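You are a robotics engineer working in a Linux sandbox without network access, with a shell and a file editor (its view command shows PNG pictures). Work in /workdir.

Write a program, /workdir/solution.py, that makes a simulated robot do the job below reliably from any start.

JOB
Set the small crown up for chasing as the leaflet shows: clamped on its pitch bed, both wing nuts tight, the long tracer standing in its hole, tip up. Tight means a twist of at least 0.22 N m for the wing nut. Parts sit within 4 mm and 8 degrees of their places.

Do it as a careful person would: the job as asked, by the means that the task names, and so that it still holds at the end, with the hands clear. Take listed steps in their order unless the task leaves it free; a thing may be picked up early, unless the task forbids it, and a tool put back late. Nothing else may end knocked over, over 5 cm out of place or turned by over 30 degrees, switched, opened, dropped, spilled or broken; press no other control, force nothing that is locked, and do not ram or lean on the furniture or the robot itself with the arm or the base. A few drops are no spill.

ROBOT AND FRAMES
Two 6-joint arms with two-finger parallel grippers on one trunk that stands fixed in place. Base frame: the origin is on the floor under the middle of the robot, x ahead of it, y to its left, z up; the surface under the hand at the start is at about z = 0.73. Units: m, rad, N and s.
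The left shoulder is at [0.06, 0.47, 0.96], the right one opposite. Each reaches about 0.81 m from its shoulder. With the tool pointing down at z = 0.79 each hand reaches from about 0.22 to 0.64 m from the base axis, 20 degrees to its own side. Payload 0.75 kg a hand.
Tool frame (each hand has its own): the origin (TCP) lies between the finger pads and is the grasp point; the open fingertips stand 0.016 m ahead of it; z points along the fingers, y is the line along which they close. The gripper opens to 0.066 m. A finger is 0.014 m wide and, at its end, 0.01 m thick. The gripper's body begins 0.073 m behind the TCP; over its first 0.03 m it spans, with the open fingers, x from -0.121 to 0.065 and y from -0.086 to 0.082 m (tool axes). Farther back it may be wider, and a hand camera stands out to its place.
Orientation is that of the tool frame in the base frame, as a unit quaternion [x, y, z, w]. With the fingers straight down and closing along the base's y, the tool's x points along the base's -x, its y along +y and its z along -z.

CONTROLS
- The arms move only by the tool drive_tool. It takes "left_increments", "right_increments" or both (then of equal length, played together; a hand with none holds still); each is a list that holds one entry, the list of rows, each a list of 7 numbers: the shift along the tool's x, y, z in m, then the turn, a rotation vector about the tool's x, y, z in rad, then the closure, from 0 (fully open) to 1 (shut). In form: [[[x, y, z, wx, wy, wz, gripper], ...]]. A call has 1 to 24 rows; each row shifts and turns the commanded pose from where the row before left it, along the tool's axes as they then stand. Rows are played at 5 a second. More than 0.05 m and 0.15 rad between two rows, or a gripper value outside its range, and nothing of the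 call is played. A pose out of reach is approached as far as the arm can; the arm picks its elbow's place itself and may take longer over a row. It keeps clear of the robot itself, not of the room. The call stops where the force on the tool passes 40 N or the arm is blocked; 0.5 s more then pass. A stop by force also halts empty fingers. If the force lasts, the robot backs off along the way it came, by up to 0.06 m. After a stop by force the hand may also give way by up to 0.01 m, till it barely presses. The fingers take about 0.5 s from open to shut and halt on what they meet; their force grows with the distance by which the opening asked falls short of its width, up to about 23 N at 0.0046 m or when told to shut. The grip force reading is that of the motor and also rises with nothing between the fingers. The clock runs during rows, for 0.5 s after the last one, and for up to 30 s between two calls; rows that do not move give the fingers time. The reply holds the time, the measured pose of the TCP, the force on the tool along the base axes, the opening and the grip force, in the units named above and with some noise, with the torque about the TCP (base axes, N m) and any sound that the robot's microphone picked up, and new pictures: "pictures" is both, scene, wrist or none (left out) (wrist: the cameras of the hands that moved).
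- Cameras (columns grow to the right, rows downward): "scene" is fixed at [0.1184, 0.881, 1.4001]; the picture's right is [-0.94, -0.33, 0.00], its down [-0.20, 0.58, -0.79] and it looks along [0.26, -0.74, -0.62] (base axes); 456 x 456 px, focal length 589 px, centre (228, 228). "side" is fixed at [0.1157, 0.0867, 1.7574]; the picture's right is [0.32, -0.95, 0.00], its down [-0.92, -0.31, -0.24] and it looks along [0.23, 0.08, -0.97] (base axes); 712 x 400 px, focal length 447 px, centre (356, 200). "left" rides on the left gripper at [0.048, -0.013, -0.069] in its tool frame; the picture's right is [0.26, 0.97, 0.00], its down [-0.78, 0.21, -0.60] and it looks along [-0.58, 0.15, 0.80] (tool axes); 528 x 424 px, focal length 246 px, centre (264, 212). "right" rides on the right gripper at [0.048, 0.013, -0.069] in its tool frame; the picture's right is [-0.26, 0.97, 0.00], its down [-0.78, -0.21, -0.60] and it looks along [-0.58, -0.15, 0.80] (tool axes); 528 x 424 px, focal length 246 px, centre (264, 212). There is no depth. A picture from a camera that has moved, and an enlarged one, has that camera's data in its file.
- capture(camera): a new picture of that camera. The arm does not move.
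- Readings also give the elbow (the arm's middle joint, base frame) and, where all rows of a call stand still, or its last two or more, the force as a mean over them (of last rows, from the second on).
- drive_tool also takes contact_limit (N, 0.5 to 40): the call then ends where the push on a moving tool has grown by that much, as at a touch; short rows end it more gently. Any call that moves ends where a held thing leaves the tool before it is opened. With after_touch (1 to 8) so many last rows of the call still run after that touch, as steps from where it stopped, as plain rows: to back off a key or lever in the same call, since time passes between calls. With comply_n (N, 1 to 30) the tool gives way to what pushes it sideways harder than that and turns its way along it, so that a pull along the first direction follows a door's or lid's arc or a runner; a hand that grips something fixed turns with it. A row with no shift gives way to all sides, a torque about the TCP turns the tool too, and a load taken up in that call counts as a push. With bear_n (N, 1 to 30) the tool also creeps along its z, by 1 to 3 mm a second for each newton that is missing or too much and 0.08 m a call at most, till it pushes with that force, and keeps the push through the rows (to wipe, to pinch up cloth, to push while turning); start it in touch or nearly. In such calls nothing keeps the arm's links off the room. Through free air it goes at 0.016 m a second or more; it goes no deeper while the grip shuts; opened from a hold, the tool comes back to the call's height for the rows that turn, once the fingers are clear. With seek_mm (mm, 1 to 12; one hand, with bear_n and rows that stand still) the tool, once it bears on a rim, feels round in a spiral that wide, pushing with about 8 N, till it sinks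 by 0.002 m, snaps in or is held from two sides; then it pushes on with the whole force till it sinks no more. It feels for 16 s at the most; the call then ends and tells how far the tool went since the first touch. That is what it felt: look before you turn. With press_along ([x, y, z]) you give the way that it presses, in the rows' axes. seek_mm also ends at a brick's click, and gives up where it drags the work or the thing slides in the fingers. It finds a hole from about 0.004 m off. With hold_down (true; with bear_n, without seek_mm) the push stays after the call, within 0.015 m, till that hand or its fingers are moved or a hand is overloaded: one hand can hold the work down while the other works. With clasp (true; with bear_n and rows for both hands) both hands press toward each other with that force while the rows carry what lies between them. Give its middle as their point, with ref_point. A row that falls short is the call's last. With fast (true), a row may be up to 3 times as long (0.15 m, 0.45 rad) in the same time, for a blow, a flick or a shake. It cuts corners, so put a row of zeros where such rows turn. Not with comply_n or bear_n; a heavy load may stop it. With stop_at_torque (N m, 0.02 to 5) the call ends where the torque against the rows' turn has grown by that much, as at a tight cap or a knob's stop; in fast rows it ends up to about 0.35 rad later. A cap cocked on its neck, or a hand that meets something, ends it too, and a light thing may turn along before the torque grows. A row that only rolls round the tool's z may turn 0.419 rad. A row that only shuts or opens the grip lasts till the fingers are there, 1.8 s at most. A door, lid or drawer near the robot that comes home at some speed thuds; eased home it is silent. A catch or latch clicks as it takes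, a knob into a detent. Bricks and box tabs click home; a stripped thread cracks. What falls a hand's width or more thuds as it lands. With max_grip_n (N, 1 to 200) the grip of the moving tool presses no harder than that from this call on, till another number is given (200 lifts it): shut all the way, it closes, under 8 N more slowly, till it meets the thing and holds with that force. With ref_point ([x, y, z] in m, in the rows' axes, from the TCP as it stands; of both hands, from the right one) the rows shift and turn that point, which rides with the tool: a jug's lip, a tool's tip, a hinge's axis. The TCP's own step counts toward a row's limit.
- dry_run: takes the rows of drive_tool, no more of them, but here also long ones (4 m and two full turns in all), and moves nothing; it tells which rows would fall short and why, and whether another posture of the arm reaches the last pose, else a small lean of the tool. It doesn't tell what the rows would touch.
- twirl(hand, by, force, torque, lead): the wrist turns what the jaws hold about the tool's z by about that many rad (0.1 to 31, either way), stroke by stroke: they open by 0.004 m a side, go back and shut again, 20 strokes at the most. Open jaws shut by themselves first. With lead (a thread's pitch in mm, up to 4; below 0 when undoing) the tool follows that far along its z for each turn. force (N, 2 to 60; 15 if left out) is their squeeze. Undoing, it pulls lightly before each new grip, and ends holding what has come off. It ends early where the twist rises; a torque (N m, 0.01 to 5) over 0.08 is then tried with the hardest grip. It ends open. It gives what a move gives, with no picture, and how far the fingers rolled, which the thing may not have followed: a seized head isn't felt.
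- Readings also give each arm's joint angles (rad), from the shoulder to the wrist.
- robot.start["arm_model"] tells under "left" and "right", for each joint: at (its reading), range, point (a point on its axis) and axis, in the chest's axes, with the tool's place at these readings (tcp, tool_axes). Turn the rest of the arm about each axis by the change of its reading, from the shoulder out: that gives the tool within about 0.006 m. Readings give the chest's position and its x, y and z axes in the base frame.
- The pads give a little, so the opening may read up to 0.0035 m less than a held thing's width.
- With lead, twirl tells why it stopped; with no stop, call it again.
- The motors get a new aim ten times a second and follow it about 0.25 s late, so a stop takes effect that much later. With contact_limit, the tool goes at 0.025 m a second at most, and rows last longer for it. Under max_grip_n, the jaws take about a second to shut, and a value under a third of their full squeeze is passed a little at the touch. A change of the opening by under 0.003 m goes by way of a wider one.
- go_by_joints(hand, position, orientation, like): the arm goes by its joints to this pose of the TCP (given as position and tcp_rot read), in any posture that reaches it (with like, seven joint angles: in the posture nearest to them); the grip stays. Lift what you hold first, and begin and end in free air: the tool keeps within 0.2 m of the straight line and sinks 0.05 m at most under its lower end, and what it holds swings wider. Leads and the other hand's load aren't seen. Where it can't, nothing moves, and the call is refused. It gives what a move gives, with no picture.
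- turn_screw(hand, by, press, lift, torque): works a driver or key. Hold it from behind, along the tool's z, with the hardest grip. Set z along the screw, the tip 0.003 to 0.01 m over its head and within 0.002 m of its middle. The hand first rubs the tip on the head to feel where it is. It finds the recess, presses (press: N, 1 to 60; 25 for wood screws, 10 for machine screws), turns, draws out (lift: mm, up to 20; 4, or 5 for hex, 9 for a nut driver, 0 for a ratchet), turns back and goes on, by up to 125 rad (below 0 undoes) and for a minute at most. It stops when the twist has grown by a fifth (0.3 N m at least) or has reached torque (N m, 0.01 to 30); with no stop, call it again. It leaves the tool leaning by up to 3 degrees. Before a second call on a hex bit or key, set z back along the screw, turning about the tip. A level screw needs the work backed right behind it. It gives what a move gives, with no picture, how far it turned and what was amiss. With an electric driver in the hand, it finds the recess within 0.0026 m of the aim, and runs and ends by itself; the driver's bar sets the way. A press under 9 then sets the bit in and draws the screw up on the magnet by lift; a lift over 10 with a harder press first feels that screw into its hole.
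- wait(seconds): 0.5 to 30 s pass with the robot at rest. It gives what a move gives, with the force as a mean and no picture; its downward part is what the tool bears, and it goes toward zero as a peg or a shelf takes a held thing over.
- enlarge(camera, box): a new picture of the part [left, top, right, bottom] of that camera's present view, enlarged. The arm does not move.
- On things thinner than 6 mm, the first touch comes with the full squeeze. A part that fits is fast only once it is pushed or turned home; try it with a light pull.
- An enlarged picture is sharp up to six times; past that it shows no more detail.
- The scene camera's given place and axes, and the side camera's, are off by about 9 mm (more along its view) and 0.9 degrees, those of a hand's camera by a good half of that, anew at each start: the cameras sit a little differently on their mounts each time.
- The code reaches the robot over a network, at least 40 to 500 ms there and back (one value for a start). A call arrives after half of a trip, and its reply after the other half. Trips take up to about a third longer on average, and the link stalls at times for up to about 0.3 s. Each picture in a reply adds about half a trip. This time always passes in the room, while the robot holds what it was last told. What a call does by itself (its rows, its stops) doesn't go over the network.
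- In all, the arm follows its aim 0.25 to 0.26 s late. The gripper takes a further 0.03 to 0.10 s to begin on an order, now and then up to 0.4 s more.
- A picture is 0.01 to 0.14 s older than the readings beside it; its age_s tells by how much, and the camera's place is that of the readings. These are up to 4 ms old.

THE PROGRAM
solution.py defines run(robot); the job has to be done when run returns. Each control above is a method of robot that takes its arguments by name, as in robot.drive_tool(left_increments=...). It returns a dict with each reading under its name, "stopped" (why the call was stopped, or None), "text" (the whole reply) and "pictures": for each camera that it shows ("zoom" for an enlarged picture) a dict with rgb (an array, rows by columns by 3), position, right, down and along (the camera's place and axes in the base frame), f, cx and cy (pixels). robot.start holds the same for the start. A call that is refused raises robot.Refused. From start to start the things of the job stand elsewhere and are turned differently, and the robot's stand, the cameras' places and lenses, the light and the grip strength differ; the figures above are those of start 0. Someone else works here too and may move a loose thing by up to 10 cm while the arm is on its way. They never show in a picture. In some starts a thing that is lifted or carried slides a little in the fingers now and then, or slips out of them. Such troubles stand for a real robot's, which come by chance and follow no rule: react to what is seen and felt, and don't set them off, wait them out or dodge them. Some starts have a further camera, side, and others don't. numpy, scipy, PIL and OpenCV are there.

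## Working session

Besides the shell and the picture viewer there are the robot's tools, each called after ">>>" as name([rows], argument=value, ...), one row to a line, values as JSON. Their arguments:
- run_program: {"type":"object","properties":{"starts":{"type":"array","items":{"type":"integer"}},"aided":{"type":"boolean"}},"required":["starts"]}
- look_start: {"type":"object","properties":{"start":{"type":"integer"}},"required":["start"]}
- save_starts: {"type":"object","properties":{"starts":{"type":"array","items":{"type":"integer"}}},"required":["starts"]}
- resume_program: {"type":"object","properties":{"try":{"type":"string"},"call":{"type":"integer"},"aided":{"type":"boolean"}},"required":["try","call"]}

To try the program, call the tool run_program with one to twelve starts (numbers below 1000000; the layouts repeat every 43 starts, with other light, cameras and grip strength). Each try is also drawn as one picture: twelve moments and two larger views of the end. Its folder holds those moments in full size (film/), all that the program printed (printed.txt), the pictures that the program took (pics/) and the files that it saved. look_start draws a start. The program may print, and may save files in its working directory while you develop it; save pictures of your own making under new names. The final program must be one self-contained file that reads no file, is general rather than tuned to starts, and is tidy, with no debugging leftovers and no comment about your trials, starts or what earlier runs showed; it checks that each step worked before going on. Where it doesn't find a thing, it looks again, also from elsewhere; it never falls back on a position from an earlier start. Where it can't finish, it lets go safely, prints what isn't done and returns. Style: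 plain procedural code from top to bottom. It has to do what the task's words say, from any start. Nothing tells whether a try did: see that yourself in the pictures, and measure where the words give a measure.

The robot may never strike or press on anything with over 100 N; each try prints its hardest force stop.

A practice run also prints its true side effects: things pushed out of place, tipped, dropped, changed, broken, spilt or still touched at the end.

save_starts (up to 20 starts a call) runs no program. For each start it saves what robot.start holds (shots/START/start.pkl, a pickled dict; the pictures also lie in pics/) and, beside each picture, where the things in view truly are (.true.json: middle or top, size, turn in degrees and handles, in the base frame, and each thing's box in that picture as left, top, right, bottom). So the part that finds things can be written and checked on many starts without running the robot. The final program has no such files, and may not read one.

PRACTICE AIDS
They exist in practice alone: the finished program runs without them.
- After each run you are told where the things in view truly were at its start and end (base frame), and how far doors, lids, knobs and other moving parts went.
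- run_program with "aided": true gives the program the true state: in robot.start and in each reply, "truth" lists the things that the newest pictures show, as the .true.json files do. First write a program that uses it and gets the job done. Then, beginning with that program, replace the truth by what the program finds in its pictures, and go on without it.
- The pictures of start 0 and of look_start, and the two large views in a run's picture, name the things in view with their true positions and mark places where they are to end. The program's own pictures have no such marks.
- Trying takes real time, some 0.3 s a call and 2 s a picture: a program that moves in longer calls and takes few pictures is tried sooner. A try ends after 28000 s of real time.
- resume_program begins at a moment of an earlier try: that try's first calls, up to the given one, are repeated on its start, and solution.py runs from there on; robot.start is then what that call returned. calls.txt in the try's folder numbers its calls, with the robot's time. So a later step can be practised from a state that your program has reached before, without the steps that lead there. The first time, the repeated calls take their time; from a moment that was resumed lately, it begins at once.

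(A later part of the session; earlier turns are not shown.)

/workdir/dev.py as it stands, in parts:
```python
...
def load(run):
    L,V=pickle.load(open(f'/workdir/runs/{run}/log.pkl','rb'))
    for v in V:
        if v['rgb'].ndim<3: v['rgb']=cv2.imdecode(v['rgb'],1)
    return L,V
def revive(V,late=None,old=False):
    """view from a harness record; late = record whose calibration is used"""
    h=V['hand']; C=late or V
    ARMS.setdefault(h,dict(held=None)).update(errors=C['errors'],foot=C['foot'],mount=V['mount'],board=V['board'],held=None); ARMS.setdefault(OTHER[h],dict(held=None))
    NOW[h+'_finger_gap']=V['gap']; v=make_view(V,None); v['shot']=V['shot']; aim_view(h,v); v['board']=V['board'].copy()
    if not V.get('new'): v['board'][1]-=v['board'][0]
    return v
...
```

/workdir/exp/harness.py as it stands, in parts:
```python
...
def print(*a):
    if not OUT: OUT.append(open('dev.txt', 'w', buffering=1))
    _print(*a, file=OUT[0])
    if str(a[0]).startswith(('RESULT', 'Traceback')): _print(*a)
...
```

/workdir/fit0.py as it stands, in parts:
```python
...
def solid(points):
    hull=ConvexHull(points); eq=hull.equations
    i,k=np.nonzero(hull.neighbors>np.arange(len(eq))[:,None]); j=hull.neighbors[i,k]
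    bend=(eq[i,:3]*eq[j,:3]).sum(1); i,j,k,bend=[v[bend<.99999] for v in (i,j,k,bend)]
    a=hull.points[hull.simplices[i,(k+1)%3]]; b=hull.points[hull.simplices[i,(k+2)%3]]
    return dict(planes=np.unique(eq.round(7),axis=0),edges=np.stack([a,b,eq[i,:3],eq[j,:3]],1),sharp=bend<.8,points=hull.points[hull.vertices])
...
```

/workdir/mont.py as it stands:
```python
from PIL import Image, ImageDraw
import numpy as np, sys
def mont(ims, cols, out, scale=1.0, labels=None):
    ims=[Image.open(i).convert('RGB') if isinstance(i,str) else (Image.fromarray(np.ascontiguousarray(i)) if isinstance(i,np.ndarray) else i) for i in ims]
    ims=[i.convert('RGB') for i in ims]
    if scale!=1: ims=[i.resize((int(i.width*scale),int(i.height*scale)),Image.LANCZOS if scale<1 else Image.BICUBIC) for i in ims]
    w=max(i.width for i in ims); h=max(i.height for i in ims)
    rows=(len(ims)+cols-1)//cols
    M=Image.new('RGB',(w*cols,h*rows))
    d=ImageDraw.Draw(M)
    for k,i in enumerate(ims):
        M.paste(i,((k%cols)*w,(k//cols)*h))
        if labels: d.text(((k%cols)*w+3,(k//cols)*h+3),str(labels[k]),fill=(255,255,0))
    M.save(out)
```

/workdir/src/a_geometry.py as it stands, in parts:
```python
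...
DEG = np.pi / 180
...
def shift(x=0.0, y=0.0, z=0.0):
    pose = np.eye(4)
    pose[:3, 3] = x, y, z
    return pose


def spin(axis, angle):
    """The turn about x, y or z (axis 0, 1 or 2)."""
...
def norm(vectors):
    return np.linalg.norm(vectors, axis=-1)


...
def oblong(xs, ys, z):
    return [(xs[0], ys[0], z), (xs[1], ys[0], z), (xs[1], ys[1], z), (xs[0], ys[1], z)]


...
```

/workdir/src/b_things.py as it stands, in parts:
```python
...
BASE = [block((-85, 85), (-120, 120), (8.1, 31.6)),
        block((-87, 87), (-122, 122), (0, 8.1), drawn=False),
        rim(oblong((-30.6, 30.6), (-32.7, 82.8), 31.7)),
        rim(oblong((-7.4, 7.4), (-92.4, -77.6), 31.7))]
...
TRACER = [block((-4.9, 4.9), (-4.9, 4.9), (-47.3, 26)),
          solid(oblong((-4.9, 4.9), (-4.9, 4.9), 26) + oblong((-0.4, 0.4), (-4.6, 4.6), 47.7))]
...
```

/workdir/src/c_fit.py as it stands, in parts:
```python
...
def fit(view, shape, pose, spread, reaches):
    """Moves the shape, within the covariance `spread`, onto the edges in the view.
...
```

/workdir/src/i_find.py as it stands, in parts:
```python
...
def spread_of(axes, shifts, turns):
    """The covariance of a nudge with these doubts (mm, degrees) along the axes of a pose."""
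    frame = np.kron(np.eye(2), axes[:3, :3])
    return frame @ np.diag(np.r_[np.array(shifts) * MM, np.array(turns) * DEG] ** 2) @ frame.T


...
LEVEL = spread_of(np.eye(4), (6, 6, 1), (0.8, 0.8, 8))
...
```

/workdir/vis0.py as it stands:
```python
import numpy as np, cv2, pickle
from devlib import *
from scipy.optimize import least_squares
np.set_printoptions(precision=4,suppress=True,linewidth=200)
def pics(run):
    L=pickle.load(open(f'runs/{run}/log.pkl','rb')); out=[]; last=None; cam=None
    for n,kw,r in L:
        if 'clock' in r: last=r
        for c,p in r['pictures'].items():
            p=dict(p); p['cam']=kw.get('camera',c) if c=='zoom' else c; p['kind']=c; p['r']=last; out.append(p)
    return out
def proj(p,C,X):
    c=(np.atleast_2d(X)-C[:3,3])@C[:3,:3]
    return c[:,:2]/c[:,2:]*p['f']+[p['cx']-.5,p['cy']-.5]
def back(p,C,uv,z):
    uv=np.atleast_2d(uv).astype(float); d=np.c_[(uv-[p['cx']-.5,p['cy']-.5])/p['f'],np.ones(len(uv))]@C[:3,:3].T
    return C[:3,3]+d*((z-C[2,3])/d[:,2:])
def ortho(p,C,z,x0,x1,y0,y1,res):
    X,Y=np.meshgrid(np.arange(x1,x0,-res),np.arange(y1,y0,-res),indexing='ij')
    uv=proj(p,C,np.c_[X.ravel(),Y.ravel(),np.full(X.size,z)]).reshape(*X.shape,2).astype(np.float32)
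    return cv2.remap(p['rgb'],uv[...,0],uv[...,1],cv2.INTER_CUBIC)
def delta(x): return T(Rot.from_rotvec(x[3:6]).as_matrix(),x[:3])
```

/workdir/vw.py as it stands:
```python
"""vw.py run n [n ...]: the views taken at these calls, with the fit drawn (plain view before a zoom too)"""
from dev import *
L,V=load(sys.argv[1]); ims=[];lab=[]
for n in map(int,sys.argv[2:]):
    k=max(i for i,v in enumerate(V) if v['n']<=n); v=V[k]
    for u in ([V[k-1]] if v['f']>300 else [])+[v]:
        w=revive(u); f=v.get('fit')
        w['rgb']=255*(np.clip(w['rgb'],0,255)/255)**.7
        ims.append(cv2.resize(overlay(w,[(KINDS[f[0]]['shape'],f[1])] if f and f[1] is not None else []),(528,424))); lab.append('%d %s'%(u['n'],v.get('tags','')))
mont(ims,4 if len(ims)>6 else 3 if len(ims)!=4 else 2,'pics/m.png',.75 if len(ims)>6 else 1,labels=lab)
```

```bash
cd /workdir; for s in 63 45 58; do echo == $s; sed -n '/CK ready/,$p' runs/047_start$s/dev.txt | cut -c1-200; done
```

```text
== 63
CK ready call 61
#61 drag bar [ -11. -350.    8.] [ -10.8 -350.3    3.1] [-0.1 -0.7  3.1] way [-25.  43.   0.]
#76   lower 13 [ 0.9  0.5 10. ] [-0.1 -0.2  0.1] F [-2.3, -0.6, 4.8]
#78  -> True ["0.576, 0.66, 0.0, 1.644, -0.08, 0.833, 0.232]\nright_elbow: [0.2552, -0.345, 1.1609]\nright joints allow a turn about the tool's z of: [2.793, -3.316]\nchest position: [-0.0001, -0.0001
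#82  study bar s0.79 NONE [  -7. -262.    7.] T[ -11 -264    7] y93.0 t0
#85  study bar s0.73 [ -10.1 -263.7    2.4] [  -0.    -0.2 -176.8] T[ 0.9  0.3 -0.2] y93.0 t0
#85 RESULT moved bar [ 1. 87. -1.] asked [-25.  43.   0.] [ -10.1 -263.7    2.4] [  -0.    -0.2 -176.8]
#85 drag bed [115. 308.  14.] [114.8 308.6  -1.4] [  -0.6   -0.5 -161.7] way [-43. -25.   0.]
#96   lower 8 [ 1.1  0.5 21.3] [ 0.4 -0.3  0.3] F [-5.1, 0.7, 4.5]
#98  -> True [".354, 0.0, 1.951, 0.002, 1.452, 0.145]\nright_elbow: [0.0134, -0.4774, 1.2616]\nleft joints allow a turn about the tool's z of: [3.142, -2.967]\nchest position: [-0.0002, -0.0001, 0.96]
#102  study bed s0.81 [ 81.1 283.   -1.5] [  -0.    -0.3 -155.9] T[ 1.2 -1.  -1.5] y114.0 t0
#102 RESULT moved bed [-34. -25.  -0.] asked [-43. -25.   0.] [ 81.1 283.   -1.5] [  -0.    -0.3 -155.9]
#102 plan tracer ('right', 'g10 w9 l30>30', '[ 150.  -180.     4.9] [-30.  90.   0.]', True, 5.5) 0.0s
#106  confirm tracer True s0.65 moved [-1.8 -0.1  1.8] [ 0.8 -0.1 -0. ] T[-1.1 -0.3  2.7] y-90.0 t90
#114   lower 7 [-0.1  0.4 -0. ] [ 0.5 -0.2  0.3] F [-1.9, -1.9, 2.5]
#116  put_down 
#119   held True s0.46 moved [-0.3  0.2 -0. ] [ 1.8  3.  -0.5] gap 0.009 at [ 147.7 -181.1   47. ] [-150.2   86.  -120.7] T[-1.2 -1.   3. ] y-60.0 t91
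#130   lower 10 [ 0.9 -1.1  4.1] [1.2 0.6 1.1] F [1.8, 1.0, 3.3]
#135  study tracer s0.54 [ 147.5 -182.4   12.4] [ 93.1   4.9 121.2] T[-3.3 -2.3  7.4] y-58.0 t90
skip tracer
#138  study crown s0.62 [-40.5 245.1  35.2] [ 27.9  89.8 118.7] T[0.5 0.1 0.2] y0.0 t90
skip crown
== 45
CK ready call 63
#63 drag bar [160. -66.   7.] [159.5 -66.4   2.5] [   0.2    0.4 -105.4] way [-25.  43.   0.]
#77   lower 12 [ 0.7 -0.1 11.2] [ 0.3 -0.1  0.2] F [-1.2, -1.2, 10.1]
#79  -> True [" 1.093, 0.0, 0.773, 0.003, 1.047, 1.112]\nright_elbow: [0.2716, -0.2677, 1.0471]\nright joints allow a turn about the tool's z of: [1.92, -4.189]\nchest position: [-0.0002, 0.0, 0.9602]
#83  study bar s0.81 NONE [128.  17.   7.] T[129  19   7] y-17.0 t0
#86  study bar s0.77 [128.8  19.1   2.2] [-0.8 -0.7 73. ] T[-0.2  0.1 -0.4] y-17.0 t0
#86 RESULT moved bar [-31.  85.  -0.] asked [-25.  43.   0.] [128.8  19.1   2.2] [-0.8 -0.7 73. ]
#86 drag bed [ 98. 327.  15.] [ 97.9 326.6  -0.3] [ -0.1   0.6 107.6] way [-25. -43.   0.]
#98   lower 9 [ 0.4 -0.9 20.2] [-0.1 -0.1  0. ] F [-1.1, 0.3, 6.1]
#100  -> True ["0.349, 0.0, 1.948, -0.003, 1.454, 0.148]\nright_elbow: [0.0141, -0.4769, 1.2586]\nleft joints allow a turn about the tool's z of: [3.142, -2.967]\nchest position: [-0.0002, 0.0, 0.9602
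#104  study bed s0.68 [ 75.6 286.6  -0.3] [  0.3   0.1 106.8] T[-0.3 -0.4 -0.3] y17.0 t0
#104 RESULT moved bed [-22. -40.  -0.] asked [-25. -43.   0.] [ 75.6 286.6  -0.3] [  0.3   0.1 106.8]
#104 plan tracer ('right', 'g22 w9 l1>0', '[ 150.  -180.     4.9] [-30.  90.   0.]', True, 3.3) 0.1s
#108  confirm tracer True s0.70 moved [ 0.6 -0.7  0. ] [-0.8 -0.2  0.3] T[ 0.9  0.3 -0.2] y-90.0 t90
#116   lower 7 [ 0.1 -0.6 -0.9] [-0.7  0.1  0.3] F [-0.7, -0.8, 3.1]
#118  put_down 
#121   held True s0.71 moved [-1.7 -0.2  0.3] [-1.1  2.6  0.6] gap 0.0092 at [ 148.7 -179.2   48.9] [ 159.4   86.9 -171.1] T[ 2.8  0.9 -0.1] y-60.0 t91
#131   lower 9 [1.2 0.9 1.7] [ 0.2 -0.2  0.4] F [2.3, 0.6, 5.1]
#136  study tracer s0.69 [ 148.9 -178.9    5.1] [62.1 89.6 93.2] T[0.  1.2 0.1] y-59.0 t90
#136 drag tracer [ 149. -179.    5.] [ 148.9 -178.9    5.1] [62.1 89.6 93.2] way [-25.  43.   0.]
#146   lower 8 [ 0.7  0.1 24.1] [ 0.3 -0.3 -0.2] F [-1.6, -0.8, 3.9]
#148  -> True ["642, 0.902, 0.0, 1.112, 0.024, 1.114, 0.07]\nright_elbow: [0.2782, -0.3056, 1.0976]\nright joints allow a turn about the tool's z of: [2.967, -3.142]\nchest position: [-0.0002, 0.0001,
#152  study tracer s0.70 [ 129.1 -141.7    4.9] [-19.6  89.7  12.5] T[ 0.3  0.4 -0.1] y-58.0 t90
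#152 RESULT moved tracer [-20.  37.  -0.] asked [-25.  43.   0.] [ 129.1 -141.7    4.9] [-19.6  89.7  12.5]
#152 drag nut [  44. -281.   11.] [  43.6 -281.3    0.2] [  -0.3   -0.2 -150.3] way [-50.   0.   0.]
#166   lower 12 [ 0.7 -0.5 13.6] [ 0.1 -0.  -0.1] F [1.9, 0.6, 8.1]
#168  -> True ["545, 0.415, 0.0, 2.07, 0.031, 0.616, 0.038]\nright_elbow: [0.2106, -0.3766, 1.2128]\nright joints allow a turn about the tool's z of: [2.967, -2.967]\nchest position: [-0.0001, 0.0002,
#172  study nut s0.72 [   0.3 -278.7    0.9] [  -0.2   -0.5 -150.4] T[0.4 0.3 0.9] y30.0 t0
#172 RESULT moved nut [-43.   3.   1.] asked [-50.   0.   0.] [   0.3 -278.7    0.9] [  -0.2   -0.5 -150.4]
#172 plan crown ('left', 'g10 w57 l9>0', '[ 60.  180.   26.5] [ 0. 80. 60.]', True, 3.1) 0.0s
#175  confirm crown True s0.55 moved [-1.   1.1 -0.9] [ 1.2 -0.1 -0.5] T[-0.2  1.3 -0.9] y0.0 t90
#183   lower 7 [ 0.3 -0.4  0.7] [-0.  -0.1 -0.1] F [0.3, -0.5, 2.3]
#185  put_down 
#187   held True s0.49 moved [-2.1 -0.7  3.2] [-0.8  0.1 -0.3] gap 0.0575 at [ 59.9 182.5  67.8] [ 7.5 79.9 67.4] T[ 0.9  2.5 -4.2] y43.0 t98
#195   lower 7 [ 0.5 -0.7  0.4] [ 0.1 -0.6 -0.1] F [-0.1, 0.4, -0.2]
#199  study crown s0.59 [ 56.3 174.4  27.4] [-0.1 79.4 60.9] T[-0.7 -0.6  1.4] y30.0 t103
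#199 drag crown [ 56. 174.  27.] [ 56.3 174.4  27.4] [-0.1 79.4 60.9] way [43. 25.  0.]
#210   lower 9 [ 1.5 -0.8 20.2] [-0.4 -0.4  0.1] F [-1.1, 0.7, 6.0]
#212  -> True ["45, -0.36, 0.0, 1.955, 0.0, 1.45, 0.145]\nright_elbow: [0.0126, -0.4799, 1.2569]\nleft joints allow a turn about the tool's z of: [2.967, -3.142]\nchest position: [-0.0001, 0.0, 0.9602
#215  study crown s0.74 [ 76.1 195.6  27.4] [ 39.3  86.7 102.3] T[ 1.1  0.6 -1.6] y152.0 t90
#215 RESULT moved crown [20. 21. -0.] asked [43. 25.  0.] [ 76.1 195.6  27.4] [ 39.3  86.7 102.3]
== 58
CK ready call 75
#75 drag bar [ 138. -107.    7.] [ 137.6 -107.4    3. ] [ -0.3   0.7 -77.6] way [ 0. 50.  0.]
#89   lower 12 [ 0.1  0.6 10.4] [-0.2 -0.   0. ] F [-4.3, -2.1, 9.0]
#91  -> True ["2, 0.0, 0.937, -0.047, 0.984, 0.08]\nright_elbow: [0.2928, -0.3044, 1.0666]\nright joints allow a turn about the tool's z of: [2.967, -3.142]\nchest position: [-0.0002, -0.0001, 0.9601]
#95  study bar s0.81 NONE [182. -22.   7.] T[179 -18   7] y-168.0 t0
#98  study bar s0.83 [179.  -17.6   2.6] [ -0.1  -0.3 102. ] T[0.  0.4 0. ] y-168.0 t0
#98 RESULT moved bar [41. 90. -0.] asked [ 0. 50.  0.] [179.  -17.6   2.6] [ -0.1  -0.3 102. ]
#98 drag bed [ 45. 198.  12.] [ 45.3 197.9  -2.8] [ 0.4 -0.2  4.5] way [43. 25.  0.]
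#110   lower 9 [ 0.1  0.2 23.2] [0.1 0.1 0.2] F [-6.9, 7.0, 6.7]
#112  -> True [": [0.15, -0.36, 0.0, 1.96, 0.002, 1.456, 0.15]\nright_elbow: [0.0099, -0.4787, 1.2605]\nleft joints allow a turn about the tool's z of: [2.967, -3.142]\nchest position: [-0.0002, -0.0,
#116  study bed s0.74 [ 82.8 212.4  -1.1] [-0.1  0.2  2.2] T[ 0.8  1.5 -1.1] y-88.0 t0
#116 RESULT moved bed [38. 15.  2.] asked [43. 25.  0.] [ 82.8 212.4  -1.1] [-0.1  0.2  2.2]
#116 plan tracer ('right', 'g22 w9 l1>0', '[ 150.  -180.     4.9] [-30.  90.   0.]', True, 3.3) 0.1s
#120  confirm tracer True s0.65 moved [ 0.3 -0.1  0.4] [-0.7 -0.1  0.4] T[0.6 0.6 0.3] y-90.0 t90
#129   lower 8 [-3.2 -0.9 -3.6] [0.1 1.  0.2] F [-6.9, -3.1, 2.0]
#131  put_down 
#134   held True s0.63 moved [-2.   0.3 -0.9] [-0.1  3.6  0.6] gap 0.0089 at [ 148.9 -179.    48.5] [ 177.6   86.  -153. ] T[2.1 1.1 1.5] y-60.0 t91
#140   lower 5 [-0.5  1.1 17.8] [ 0.6  0.3 -0. ] F [3.9, 2.0, -0.7]
#144   held True s0.60 moved [0.2 0.  1.5] [ 0.4 -0.1 -0.2] gap 0.0089 at [ 134.1 -286.2   63. ] [-71.6  87.8 -71.4] T[2.3 0.8 1. ] y-89.0 t86
#154   lower 9 [0.9 0.  3.3] [ 0.3 -0.3  0.1] F [-0.8, -0.1, 5.1]
#159  study tracer s0.67 [ 133.6 -284.2   18.7] [66.1 89.1 67.3] T[ 0.8  0.8 -0.3] y-89.0 t90
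skip tracer
#159 drag nut [  44. -254.   11.] [  43.9 -254.1    0.5] [   0.1    0.  -163.7] way [-43. -25.   0.]
#173   lower 12 [-0.1  0.2 14. ] [-0.4  0.1  0.2] F [-2.0, -0.7, 8.0]
#175  -> True [", 0.476, 0.0, 1.951, -0.023, 0.672, -0.003]\nright_elbow: [0.2355, -0.3954, 1.2012]\nright joints allow a turn about the tool's z of: [2.967, -2.967]\nchest position: [-0.0001, 0.0001,
#179  study nut s0.72 [   4.  -271.3    0.5] [ 0.1  0.4 22.7] T[1.1 0.7 0.4] y23.0 t0
#179 RESULT moved nut [-40. -17.  -0.] asked [-43. -25.   0.] [   4.  -271.3    0.5] [ 0.1  0.4 22.7]
#182  study crown s0.74 [-40.8 245.9  34.8] [-3.  89.1 87.6] T[ 0.2  0.9 -0.2] y0.0 t90
skip crown
```

```bash
cd /workdir; python3 - <<'E'
import pickle,numpy as np
L,V=pickle.load(open('runs/047_start58/log.pkl','rb'))
for i in range(131,142):
    c,a,r=L[i]
    if 'right_position' in r: print(i+1,c,len(a['right_increments'][0]) if 'right_increments' in a else '',np.round(a['right_increments'][0][0],4) if 'right_increments' in a else '',r['right_position'],r['right_force'],r['right_joint angles'],r['stopped'])
for i in range(122,129):
    c,a,r=L[i]
    if 'right_position' in r: print(i+1,c,len(a['right_increments'][0]) if 'right_increments' in a else '',np.round(a['right_increments'][0][0],4) if 'right_increments' in a else '',r['right_position'],r['right_force'],r['right_joint angles'],r['stopped'])
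E
python3 vw.py 047_start63 135 119
```

```text
132 drive_tool 6 [-0.0061  0.0202  0.0041 -0.0065  0.0048 -0.1027  1.    ] [0.5605, -0.2291, 0.8009] [-14.7, -6.9, 0.7] [0.452, 0.901, 0.0, 1.007, -0.012, 1.234, -0.075] None
135 drive_tool 4 [ 9.00e-04 -4.00e-03 -1.30e-03  2.50e-03 -3.52e-02  2.80e-03  1.00e+00] [0.561, -0.2293, 0.7762] [13.4, 7.2, -4.1] [0.45, 0.892, 0.0, 1.115, -0.01, 1.07, -0.089] None
136 drive_tool 1 [ 7.0e-04 -6.0e-04  3.0e-03  3.0e-03  2.0e-03  1.8e-03  1.0e+00] [0.5625, -0.2308, 0.7759] [12.1, 7.0, -3.6] [0.447, 0.892, 0.0, 1.119, -0.009, 1.063, -0.093] None
137 drive_tool 1 [ 1.2e-03  1.1e-03  3.1e-03 -5.2e-03  4.4e-03  6.0e-04  1.0e+00] [0.5627, -0.2307, 0.7745] [9.5, 5.4, -3.7] [0.447, 0.892, 0.0, 1.122, -0.009, 1.054, -0.093] None
138 drive_tool 1 [ 1.4e-03  1.1e-03  3.1e-03 -5.3e-03  5.4e-03  6.0e-04  1.0e+00] [0.5606, -0.2309, 0.774] [-2.1, -1.0, -1.4] [0.447, 0.89, 0.0, 1.124, -0.005, 1.061, -0.093] None
139 drive_tool 1 [-3.0e-04  2.0e-04  2.9e-03 -1.0e-03 -2.7e-03 -6.0e-04  1.0e+00] [0.5615, -0.2292, 0.7741] [1.7, 1.4, 1.1] [0.447, 0.892, 0.0, 1.124, 0.002, 1.052, -0.094] None
140 drive_tool 1 [-4.0e-04  0.0e+00 -4.6e-03 -0.0e+00 -0.0e+00 -0.0e+00  1.0e+00] [0.5605, -0.2293, 0.774] [3.9, 2.0, -0.7] [0.447, 0.89, 0.0, 1.124, 0.003, 1.058, -0.096] None
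141 drive_tool 4 [-5.60e-03 -5.00e-04 -1.33e-02  1.70e-03 -1.75e-02  1.00e-04  1.00e+00] [0.56, -0.2301, 0.792] [4.9, 1.6, -5.1] [0.447, 0.859, 0.0, 1.124, 0.002, 1.091, -0.098] None
142 drive_tool 6 [ 0.0117 -0.018  -0.005   0.0166  0.0034  0.1048  1.    ] [0.5443, -0.3336, 0.8171] [12.4, 4.0, -4.5] [0.297, 0.646, 0.0, 1.44, -0.066, 0.988, 0.307] None
123 drive_tool 1 [ 8.000e-04  2.000e-04  3.000e-03 -7.000e-04  3.900e-03 -1.500e-03
  5.485e-01] [0.5468, -0.3313, 0.7941] [0.9, -0.6, 3.9] [0.291, 0.726, 0.0, 1.372, -0.042, 1.026, 0.302] None
124 drive_tool 1 [-4.000e-04 -1.000e-04  3.000e-03  6.000e-04 -2.400e-03 -1.400e-03
  5.485e-01] [0.5469, -0.3312, 0.7918] [2.1, -0.8, 4.1] [0.291, 0.73, 0.0, 1.375, -0.042, 1.019, 0.302] None
125 drive_tool 1 [-3.000e-04 -1.000e-04  3.000e-03  9.000e-04 -1.800e-03 -1.500e-03
  5.485e-01] [0.5458, -0.3313, 0.7865] [-1.9, -0.3, 4.0] [0.291, 0.74, 0.0, 1.375, -0.042, 1.016, 0.302] None
126 drive_tool 1 [-1.200e-03 -0.000e+00  3.000e-03  5.000e-04 -6.500e-03 -1.400e-03
  5.485e-01] [0.5458, -0.3312, 0.7823] [-4.8, -1.8, 2.5] [0.291, 0.749, 0.0, 1.375, -0.042, 1.009, 0.302] None
127 drive_tool 1 [-1.200e-03 -1.000e-04  3.000e-03  9.000e-04 -6.400e-03 -1.500e-03
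  5.485e-01] [0.5494, -0.3312, 0.7812] [-0.2, -0.9, 3.4] [0.291, 0.75, 0.0, 1.375, -0.047, 0.988, 0.302] None
128 drive_tool 1 [ 1.900e-03 -1.000e-04  3.000e-03  7.000e-04  8.900e-03  1.800e-03
  5.485e-01] [0.5483, -0.331, 0.7788] [2.7, 0.6, 2.2] [0.291, 0.754, 0.0, 1.379, -0.045, 0.986, 0.302] None
129 drive_tool 1 [ 9.000e-04 -3.000e-04  2.000e-03  1.600e-03  4.500e-03  1.800e-03
  5.485e-01] [0.5442, -0.3323, 0.7731] [-6.9, -3.1, 2.0] [0.291, 0.764, 0.0, 1.379, -0.045, 0.997, 0.3] None
```

View /workdir/pics/m.png

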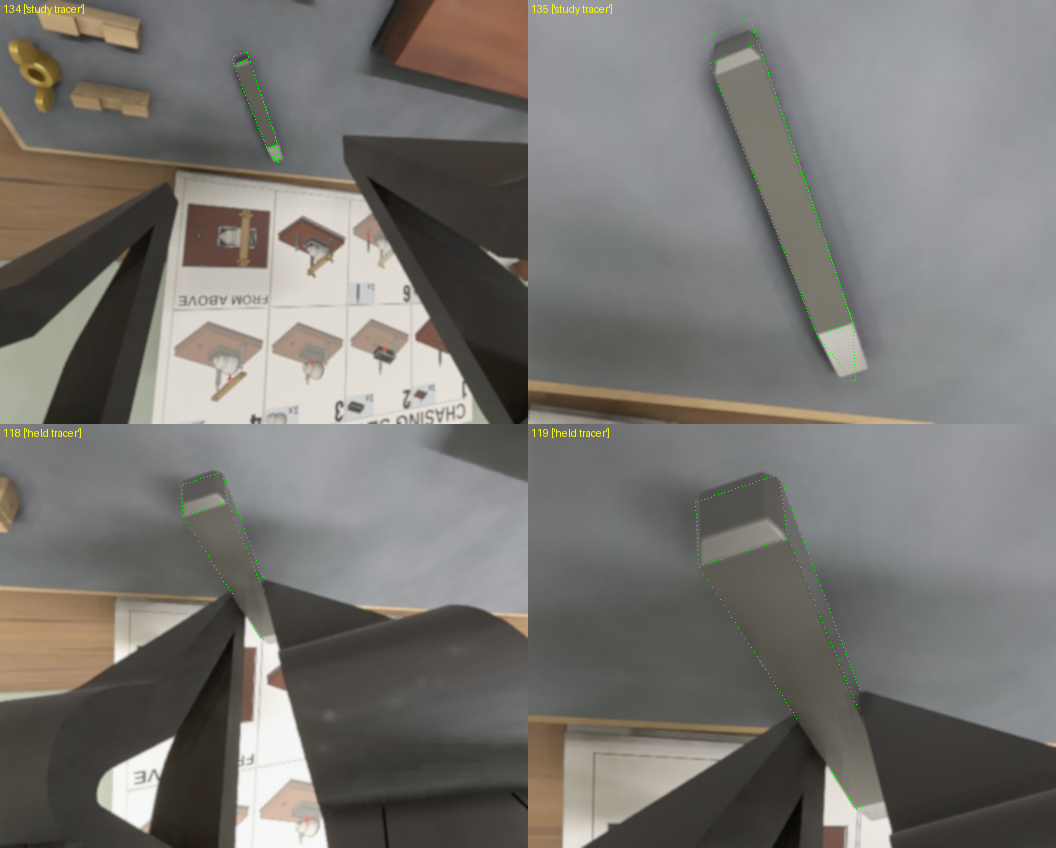

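```bash
cd /workdir; sed -n '/plan tracer/,$p' runs/046_start46/dev.txt | cut -c1-200; ls start0/pics; cat start0/pics/000_scene.json | head -30
```

```text
#694 plan tracer ('right', 'g20 w9 l6>5', '[ -90.  -300.     4.9] [-120.   90.    0.]', False, 10.6) 2.6s
#699  confirm tracer True s0.45 moved [ 1.2 -2.3  0.7] [-0.1  0.   0.6] T[ 3.6 -0.7 -3.7] y-90.0 t90
#707   lower 7 [-0.2 -0.4 -0.4] [-0.5 -0.3  0.2] F [-2.9, 0.0, 1.8]
#711   held True s0.58 moved [ 0.4  0.  -4.3] [0.5 3.7 0.7] gap 0.0089 at [ 131.8 -286.7   57.7] [-134.9   85.8 -135.6] T[ 2.  -0.7  0.7] y-90.0 t90
#711  put_down 
#714   held True s0.65 moved [ 1.9  0.2 -0.4] [ 0.1 -2.6 -0.3] gap 0.0089 at [ -87.6 -301.5   49.5] [ -3.4  87.7 116.9] T[ 0.3 -0.3  1.5] y30.0 t88
#722   lower 7 [0.4 0.4 4.1] [ 0.4 -0.2  0. ] F [-4.7, -5.0, 14.8]
#724 plan tracer ('right', 'g43 w9 l50>40', '[  0.  -85.   58.3] [0. 0. 0.]', True, 7.0) 2.6s
#727  confirm tracer True s0.60 moved [-0.   1.9  1.8] [-0.3  0.1  0.2] T[-0.1  1.   1.7] y30.0 t90
#735   lower 7 [ 0.2  0.6 -0.3] [-0.2 -0.5  0.2] F [-2.2, -5.5, 4.1]
#737   LOST tracer [ -91. -298.   15.]
#737  TAKE FAILED tracer 0.0
#740  study tracer s0.60 [ -94.  -300.5    4.4] [  88.9    0.5 -150. ] T[-0.1 -0.3 -0.6] y30.0 t90
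#740 plan tracer ('right', 'g129 w9 l49>40', '[  0.  -85.   58.3] [  0.   0. 180.]', True, 7.4) 6.7s
#742  confirm tracer True s0.59 moved [-0.3  1.6  1.7] [-0.1  0.2 -0.1] T[-0.3  1.3  1.1] y30.0 t90
#750   lower 7 [-0.1 -0.2  0.5] [-0.5 -0.4  0.2] F [-2.5, -4.0, 4.2]
#754   held FAIL s0.32 moved [0. 0. 0.] [0. 0. 0.] gap 0.0089 at [ -95.2 -298.9   49.6] [  88.8    0.4 -150.1] T[-0.3  1.3  0.6] y30.0 t90
#754  put_down BACK
#757   held FAIL s0.32 moved [0. 0. 0.] [0. 0. 0.] gap 0.0089 at [ -94.7 -298.    51.4] [  88.8    0.4 -149.9] T[-0.8  1.2  0.4] y30.0 t90
#769   lower 11 [ 0.  -0.7  1.2] [-0.3 -0.1 -0.1] F [-3.2, -5.2, 7.5]
#771 plan tracer ('right', 'g127 w9 l44>45', '[  0.  -85.   58.3] [  0.   0. 180.]', True, 6.8) 5.4s
#773  confirm tracer True s0.75 moved [-0.1 -0.1  0.5] [ 0.4  0.  -0.1] T[-0.4  1.2  1.7] y30.0 t90
#782   lower 8 [ 0.3  0.7 -0.3] [ 0.4  0.1 -0.2] F [-1.1, -2.3, 3.1]
#786   held FAIL s0.31 moved [0. 0. 0.] [0. 0. 0.] gap 0.009 at [ -94.1 -298.5   50.8] [  88.5    0.4 -150.4] T[-0.2  1.7  1.8] y30.0 t90
#786  put_down BACK
#789   held FAIL s0.30 moved [0. 0. 0.] [0. 0. 0.] gap 0.009 at [ -94.3 -298.7   51.2] [  88.3    0.4 -150.4] T[-0.4  1.5  2.2] y30.0 t90
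#801   lower 11 [0.3 0.6 1.7] [-0.8 -0.9  0.3] F [-2.5, -3.3, 5.8]
#803 plan tracer ('right', 'g131 w9 l53>35', '[  0.  -85.   58.3] [  0.   0. 180.]', True, 7.0) 5.4s
#805  confirm tracer True s0.67 moved [ 1.9 -1.4  0.7] [-0.3  0.3  0.3] T[ 1.5 -0.2  2.4] y30.0 t90
#813   lower 7 [0.3 0.1 0.6] [-0.8 -0.3  0.1] F [-1.8, -6.5, 4.5]
#817   held FAIL s0.29 moved [0. 0. 0.] [0. 0. 0.] gap 0.009 at [ -92.8 -300.    50.6] [  88.4    0.1 -150. ] T[ 1.1 -0.8  2.6] y30.0 t90
#817  put_down BACK
#820   held FAIL s0.28 moved [0. 0. 0.] [0. 0. 0.] gap 0.009 at [ -93.3 -300.6   52.4] [  88.7   -0.2 -149.9] T[ 0.6 -0.5  2.4] y30.0 t90
#832   lower 11 [0.2 0.7 1.8] [-0.8 -0.8  0.1] F [-2.3, -1.9, 7.6]
#834 plan tracer ('right', 'g124 w9 l39>50', '[  0.  -85.   58.3] [  0.   0. 180.]', True, 7.0) 3.3s
#838  confirm tracer True s0.59 moved [-0.8  1.9  0.6] [ 0.2 -0.4  0.1] T[-0.3  0.7  3. ] y30.0 t90
#847   lower 8 [-0.6 -0.4 -0.9] [-0.   0.2 -0.1] F [0.0, -3.3, 3.3]
#850   held True s0.61 moved [-3.1  0.2  2.8] [ 0.5  1.2 -0. ] gap 0.0091 at [ -95.6 -299.3   48.2] [  90.     0.4 -149.6] T[ 0.3  0.9 -0.8] y30.0 t90
#853   sight right True [-0.1 -0.8 -0.2 -1.8 -0.4 -2.3]
#854   held True s0.60 moved [ 0.4 -0.2  1.3] [0.1 0.2 0.5] gap 0.0091 at [  2.4 -85.2 104.7] [  0.2  -0.  179.5] T[ 0.4 -0.2 -0.1] y0.0 t0
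#871   lower 16 [0.9 1.9 1. ] [ 0.8 -0.4  0.1] F [-6.3, -4.3, 4.8]
#873   held True s0.56 moved [-0.4 -0.   0.2] [0.  0.8 0.8] gap 0.0091 at [  0.6 -83.4  58.5] [ -0.   -0.2 179.5] T[0.6 0.6 0.7] y1.0 t0
#877  confirm tracer True s0.44 moved [11.4  3.9  0.7] [-0.1  0.7 -6.9] T[11.4  2.9  1.2] y1.0 t0
#879  check_clamp False [([0.417, 0.053, 0.807], -90.0)]
#879 plan tracer ('right', 'g130 w9 l35>35', '[  0.  -85.   58.3] [  0.   0. 180.]', True, 5.3) 0.0s
#882  confirm tracer True s0.43 moved [-10.7  -1.8   2. ] [ 0.  -0.9  4.5] T[ 0.7 -1.9  2.1] y0.0 t5
#888   lower 5 [-0.9  0.5 -0.1] [-0.   0.4  0.4] F [-0.8, -1.4, 2.3]
#892   held True s0.57 moved [3.  0.1 0.5] [ 0.7 -2.9  0.3] gap 0.0092 at [ -4.5 -89.2  87.2] [ -1.2  -0.9 177.7] T[-0.5 -1.2  1.4] y-1.0 t1
#894   sight right True [ 0.  -0.1 -0.1 -0.  -0.2 -0. ]
#895   held True s0.54 moved [-0.2 -0.2 -0.3] [-0.  -0.6 -0.1] gap 0.0092 at [ -0.2 -87.5 102.3] [  -0.3   -0.1 -179.6] T[-0.2 -1.5  0.5] y1.0 t2
#912   lower 16 [0.9 1.6 2.1] [-0.1  0.   0. ] F [-2.3, -3.2, 7.2]
#914   held True s0.46 moved [ 1.5  0.6 -3. ] [ 1.2 -7.  -0.1] gap 0.0092 at [  0.3 -86.2  61.1] [ -6.9   0.9 179.3] T[-0.7 -4.2  2.3] y1.0 t3
#918  confirm tracer True s0.46 moved [ 0.  -1.2  1.1] [ 0.  -0.   0.2] T[ 0.  -2.2  1.6] y0.0 t0
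#918 SEAT tracer right t 1267.6
CK tracer call 918
RESULT OK calls 919 t 1273.2
000_left.json
000_left.png
000_right.json
000_right.png
000_scene.json
000_scene.png
000_side.json
000_side.png
{"position": [0.1184, 0.881, 1.4001], "right": [-0.9446, -0.3284, 0.0], "down": [-0.2022, 0.5816, -0.788], "along": [0.2587, -0.7443, -0.6157], "f": 589.0, "cx": 228.0, "cy": 228.0, "age_s": 0.104}
```

View /workdir/start0/pics/000_scene.png

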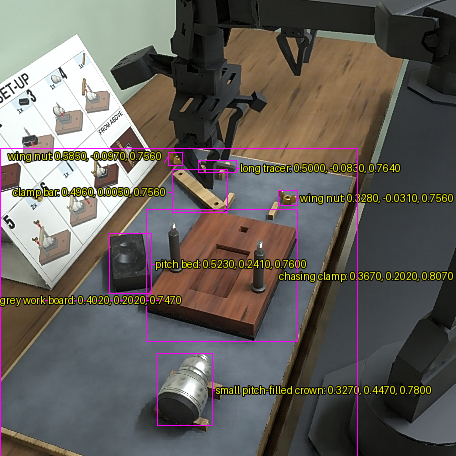

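```bash
cd /workdir; cat > an64.py <<'E'
"""tracer views: both rolls, with and without the chamfer"""
from dev import *
NEW=[solid(oblong((-3.9,3.9),(-3.9,3.9),-47.5)+oblong((-4.9,4.9),(-4.9,4.9),-46.3)+oblong((-4.9,4.9),(-4.9,4.9),26)),TRACER[1]]
rows=[]
for run in sorted(os.listdir('runs')):
    if run[:3] not in ('042','046','047','041','040','039','038') or not os.path.exists(f'runs/{run}/log.pkl'): continue
    try: L,V=pickle.load(open(f'runs/{run}/log.pkl','rb'))
    except Exception as e: print(run,e); continue
    for v in V:
        tg=[t for t in v.get('tags',[]) if 'tracer' in t]
        if not tg or not v.get('fit') or v['fit'][1] is None or not v['truth']: continue
        tt=[t for t in v['truth'] if t['name']=='long tracer']
        c=[t for u in V if u['truth'] for t in u['truth'] if t['name']=='chasing clamp']
        if not tt or not c: continue
        c=c[0]['centre']; p=np.array(tt[0]['centre'])-[c[0],c[1],.745]; P=v['fit'][1]
        if norm(P[:3,3]-p)>.015: continue
        if v['rgb'].ndim<3: v['rgb']=cv2.imdecode(v['rgb'],1)
        w=revive(v); w['hiding']=w['hiding']+[(BASE,np.eye(4))]
        P=shift(*(p-P[:3,3]))@P
        out=[]
        for S in (TRACER,NEW):
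            for r in (0,90):
                Q,sh,_=fit(w,S,P@spin(2,r*DEG),LEVEL if 'held' not in tg[0] else spread_of(w['tool'],(3,1,3),(2,6,2)),(12,6,4,3)); out+=[np.mean(sh),norm(Q[:3,3]-p)*1e3]
        rows.append((tg[0].split()[0],p[2]*1e3,*out))
        if p[2]<.01 or out[2]>out[0]-.02: print(run,v['n'],tg[0],'z%.0f'%(p[2]*1e3),'up%.1f'%abs(P[2,0]),np.round(out,2))
for k in ('study','confirm','held'):
    A=np.array([r[2:] for r in rows if r[0]==k]); print(k,len(A),A.mean(0))
E
python3 an64.py
```

```text
038_start49 625 held tracer z60 up1.0 [0.71 1.35 0.7  1.35 0.63 2.06 0.61 2.05]
038_start49 628 held tracer z80 up1.0 [0.71 1.5  0.72 1.49 0.58 1.35 0.56 1.31]
038_start49 643 confirm tracer z37 up1.0 [0.77 4.19 0.77 4.07 0.77 3.13 0.76 3.42]
038_start57 518 confirm tracer z19 up1.0 [0.48 1.77 0.53 1.34 0.66 1.74 0.61 1.75]
038_start57 529 held tracer z58 up1.0 [0.74 2.65 0.78 2.27 0.59 2.45 0.62 2.17]
038_start57 532 held tracer z49 up1.0 [0.71 0.7  0.7  0.72 0.62 0.67 0.61 0.67]
038_start57 551 confirm tracer z5 up1.0 [0.62 1.25 0.46 2.   0.62 1.17 0.46 1.88]
038_start59 594 held tracer z59 up1.0 [0.56 2.95 0.56 2.93 0.44 3.32 0.43 3.31]
038_start59 597 held tracer z47 up1.0 [0.63 1.8  0.62 1.79 0.6  1.87 0.59 1.87]
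038_start59 615 confirm tracer z5 up1.0 [0.64 1.85 0.62 1.87 0.64 1.9  0.63 1.93]
038_start59 628 held tracer z48 up1.0 [0.15 1.69 0.19 2.41 0.14 1.89 0.17 2.37]
040_start54 673 held tracer z80 up1.0 [0.69 1.33 0.69 1.34 0.61 1.25 0.6  1.29]
042_start114 650 held tracer z59 up1.0 [0.7  2.28 0.7  2.24 0.65 1.7  0.63 1.43]
042_start114 653 held tracer z83 up1.0 [0.7  0.69 0.72 0.73 0.65 1.76 0.65 1.79]
042_start114 682 held tracer z78 up1.0 [0.82 1.21 0.82 1.25 0.81 1.17 0.79 1.16]
042_start114 685 held tracer z103 up0.0 [0.65 2.   0.64 2.13 0.63 1.83 0.63 1.79]
042_start114 703 held tracer z58 up0.0 [0.69 0.51 0.75 0.6  0.76 0.52 0.72 0.57]
042_start7 627 held tracer z62 up1.0 [0.65 1.74 0.65 1.3  0.61 1.56 0.62 1.16]
042_start7 630 held tracer z49 up1.0 [0.67 0.64 0.68 0.61 0.62 1.8  0.63 0.82]
042_start7 647 confirm tracer z5 up1.0 [0.73 1.83 0.64 1.61 0.72 1.48 0.62 1.3 ]
042_start7 658 held tracer z48 up1.0 [0.82 1.51 0.81 1.43 0.81 1.   0.8  1.06]
042_start7 661 held tracer z107 up0.0 [0.65 0.78 0.65 0.82 0.69 0.89 0.69 0.87]
042_start7 677 held tracer z58 up0.1 [0.64 1.13 0.63 1.16 0.65 1.01 0.62 1.15]
042_start77 673 held tracer z59 up1.0 [0.62 1.37 0.62 1.35 0.61 0.46 0.63 0.44]
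042_start77 676 held tracer z77 up1.0 [0.69 0.43 0.68 0.45 0.66 0.7  0.64 0.68]
042_start78 667 held tracer z82 up1.0 [0.73 0.57 0.73 0.67 0.61 0.6  0.59 0.71]
042_start78 685 confirm tracer z37 up1.0 [0.81 1.58 0.8  1.47 0.83 1.7  0.8  1.4 ]
046_start43 646 held tracer z58 up1.0 [0.58 3.03 0.63 2.9  0.61 1.85 0.6  1.84]
046_start43 649 held tracer z56 up1.0 [0.63 3.25 0.64 3.26 0.6  2.17 0.6  2.14]
046_start43 660 held tracer z58 up1.0 [0.64 1.98 0.64 1.99 0.6  2.03 0.59 2.05]
046_start43 709 confirm tracer z5 up1.0 [0.8  1.5  0.57 2.58 0.81 1.42 0.58 2.51]
046_start44 694 held tracer z77 up1.0 [0.75 2.14 0.75 2.18 0.72 1.53 0.69 1.68]
046_start44 697 held tracer z98 up0.0 [0.58 1.76 0.58 1.86 0.57 1.42 0.56 1.4 ]
046_start44 715 held tracer z58 up0.2 [0.3  1.41 0.33 1.86 0.32 1.59 0.31 1.59]
046_start44 719 held tracer z107 up0.1 [0.61 2.62 0.67 2.64 0.36 3.4  0.37 3.14]
046_start44 740 held tracer z67 up0.1 [0.33 1.7  0.33 1.57 0.33 1.3  0.33 1.32]
046_start48 621 held tracer z60 up1.0 [0.59 0.4  0.59 0.52 0.56 1.01 0.57 1.04]
046_start48 624 held tracer z83 up1.0 [0.63 1.51 0.65 1.46 0.53 1.61 0.55 1.02]
046_start48 644 confirm tracer z37 up1.0 [0.69 1.34 0.69 1.5  0.7  1.42 0.7  1.51]
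046_start58 693 held tracer z60 up1.0 [0.72 1.24 0.71 1.29 0.69 1.39 0.67 1.36]
046_start58 696 held tracer z82 up1.0 [0.76 0.36 0.75 0.37 0.61 0.56 0.61 0.42]
047_start45 121 held tracer z49 up1.0 [0.69 1.74 0.68 1.64 0.62 1.92 0.63 1.94]
047_start45 136 study tracer z5 up1.0 [0.7  1.13 0.6  1.16 0.68 1.56 0.61 1.5 ]
047_start45 152 study tracer z5 up1.0 [0.71 0.35 0.61 0.28 0.68 1.16 0.6  1.06]
047_start58 134 held tracer z47 up1.0 [0.62 2.2  0.62 2.23 0.61 2.28 0.61 2.26]
047_start58 144 held tracer z62 up1.0 [0.69 1.66 0.68 1.65 0.64 2.1  0.64 2.04]
047_start63 119 held tracer z44 up1.0 [0.42 3.26 0.41 3.26 0.4  2.34 0.41 2.3 ]
047_start63 135 study tracer z5 up0.1 [0.5  2.19 0.52 2.07 0.5  2.88 0.51 2.68]
study 30 [0.684 1.137 0.567 1.147 0.661 1.406 0.573 1.351]
confirm 52 [0.679 1.321 0.53  1.269 0.677 1.39  0.536 1.357]
held 89 [0.622 1.507 0.51  1.453 0.597 1.524 0.484 1.419]
```

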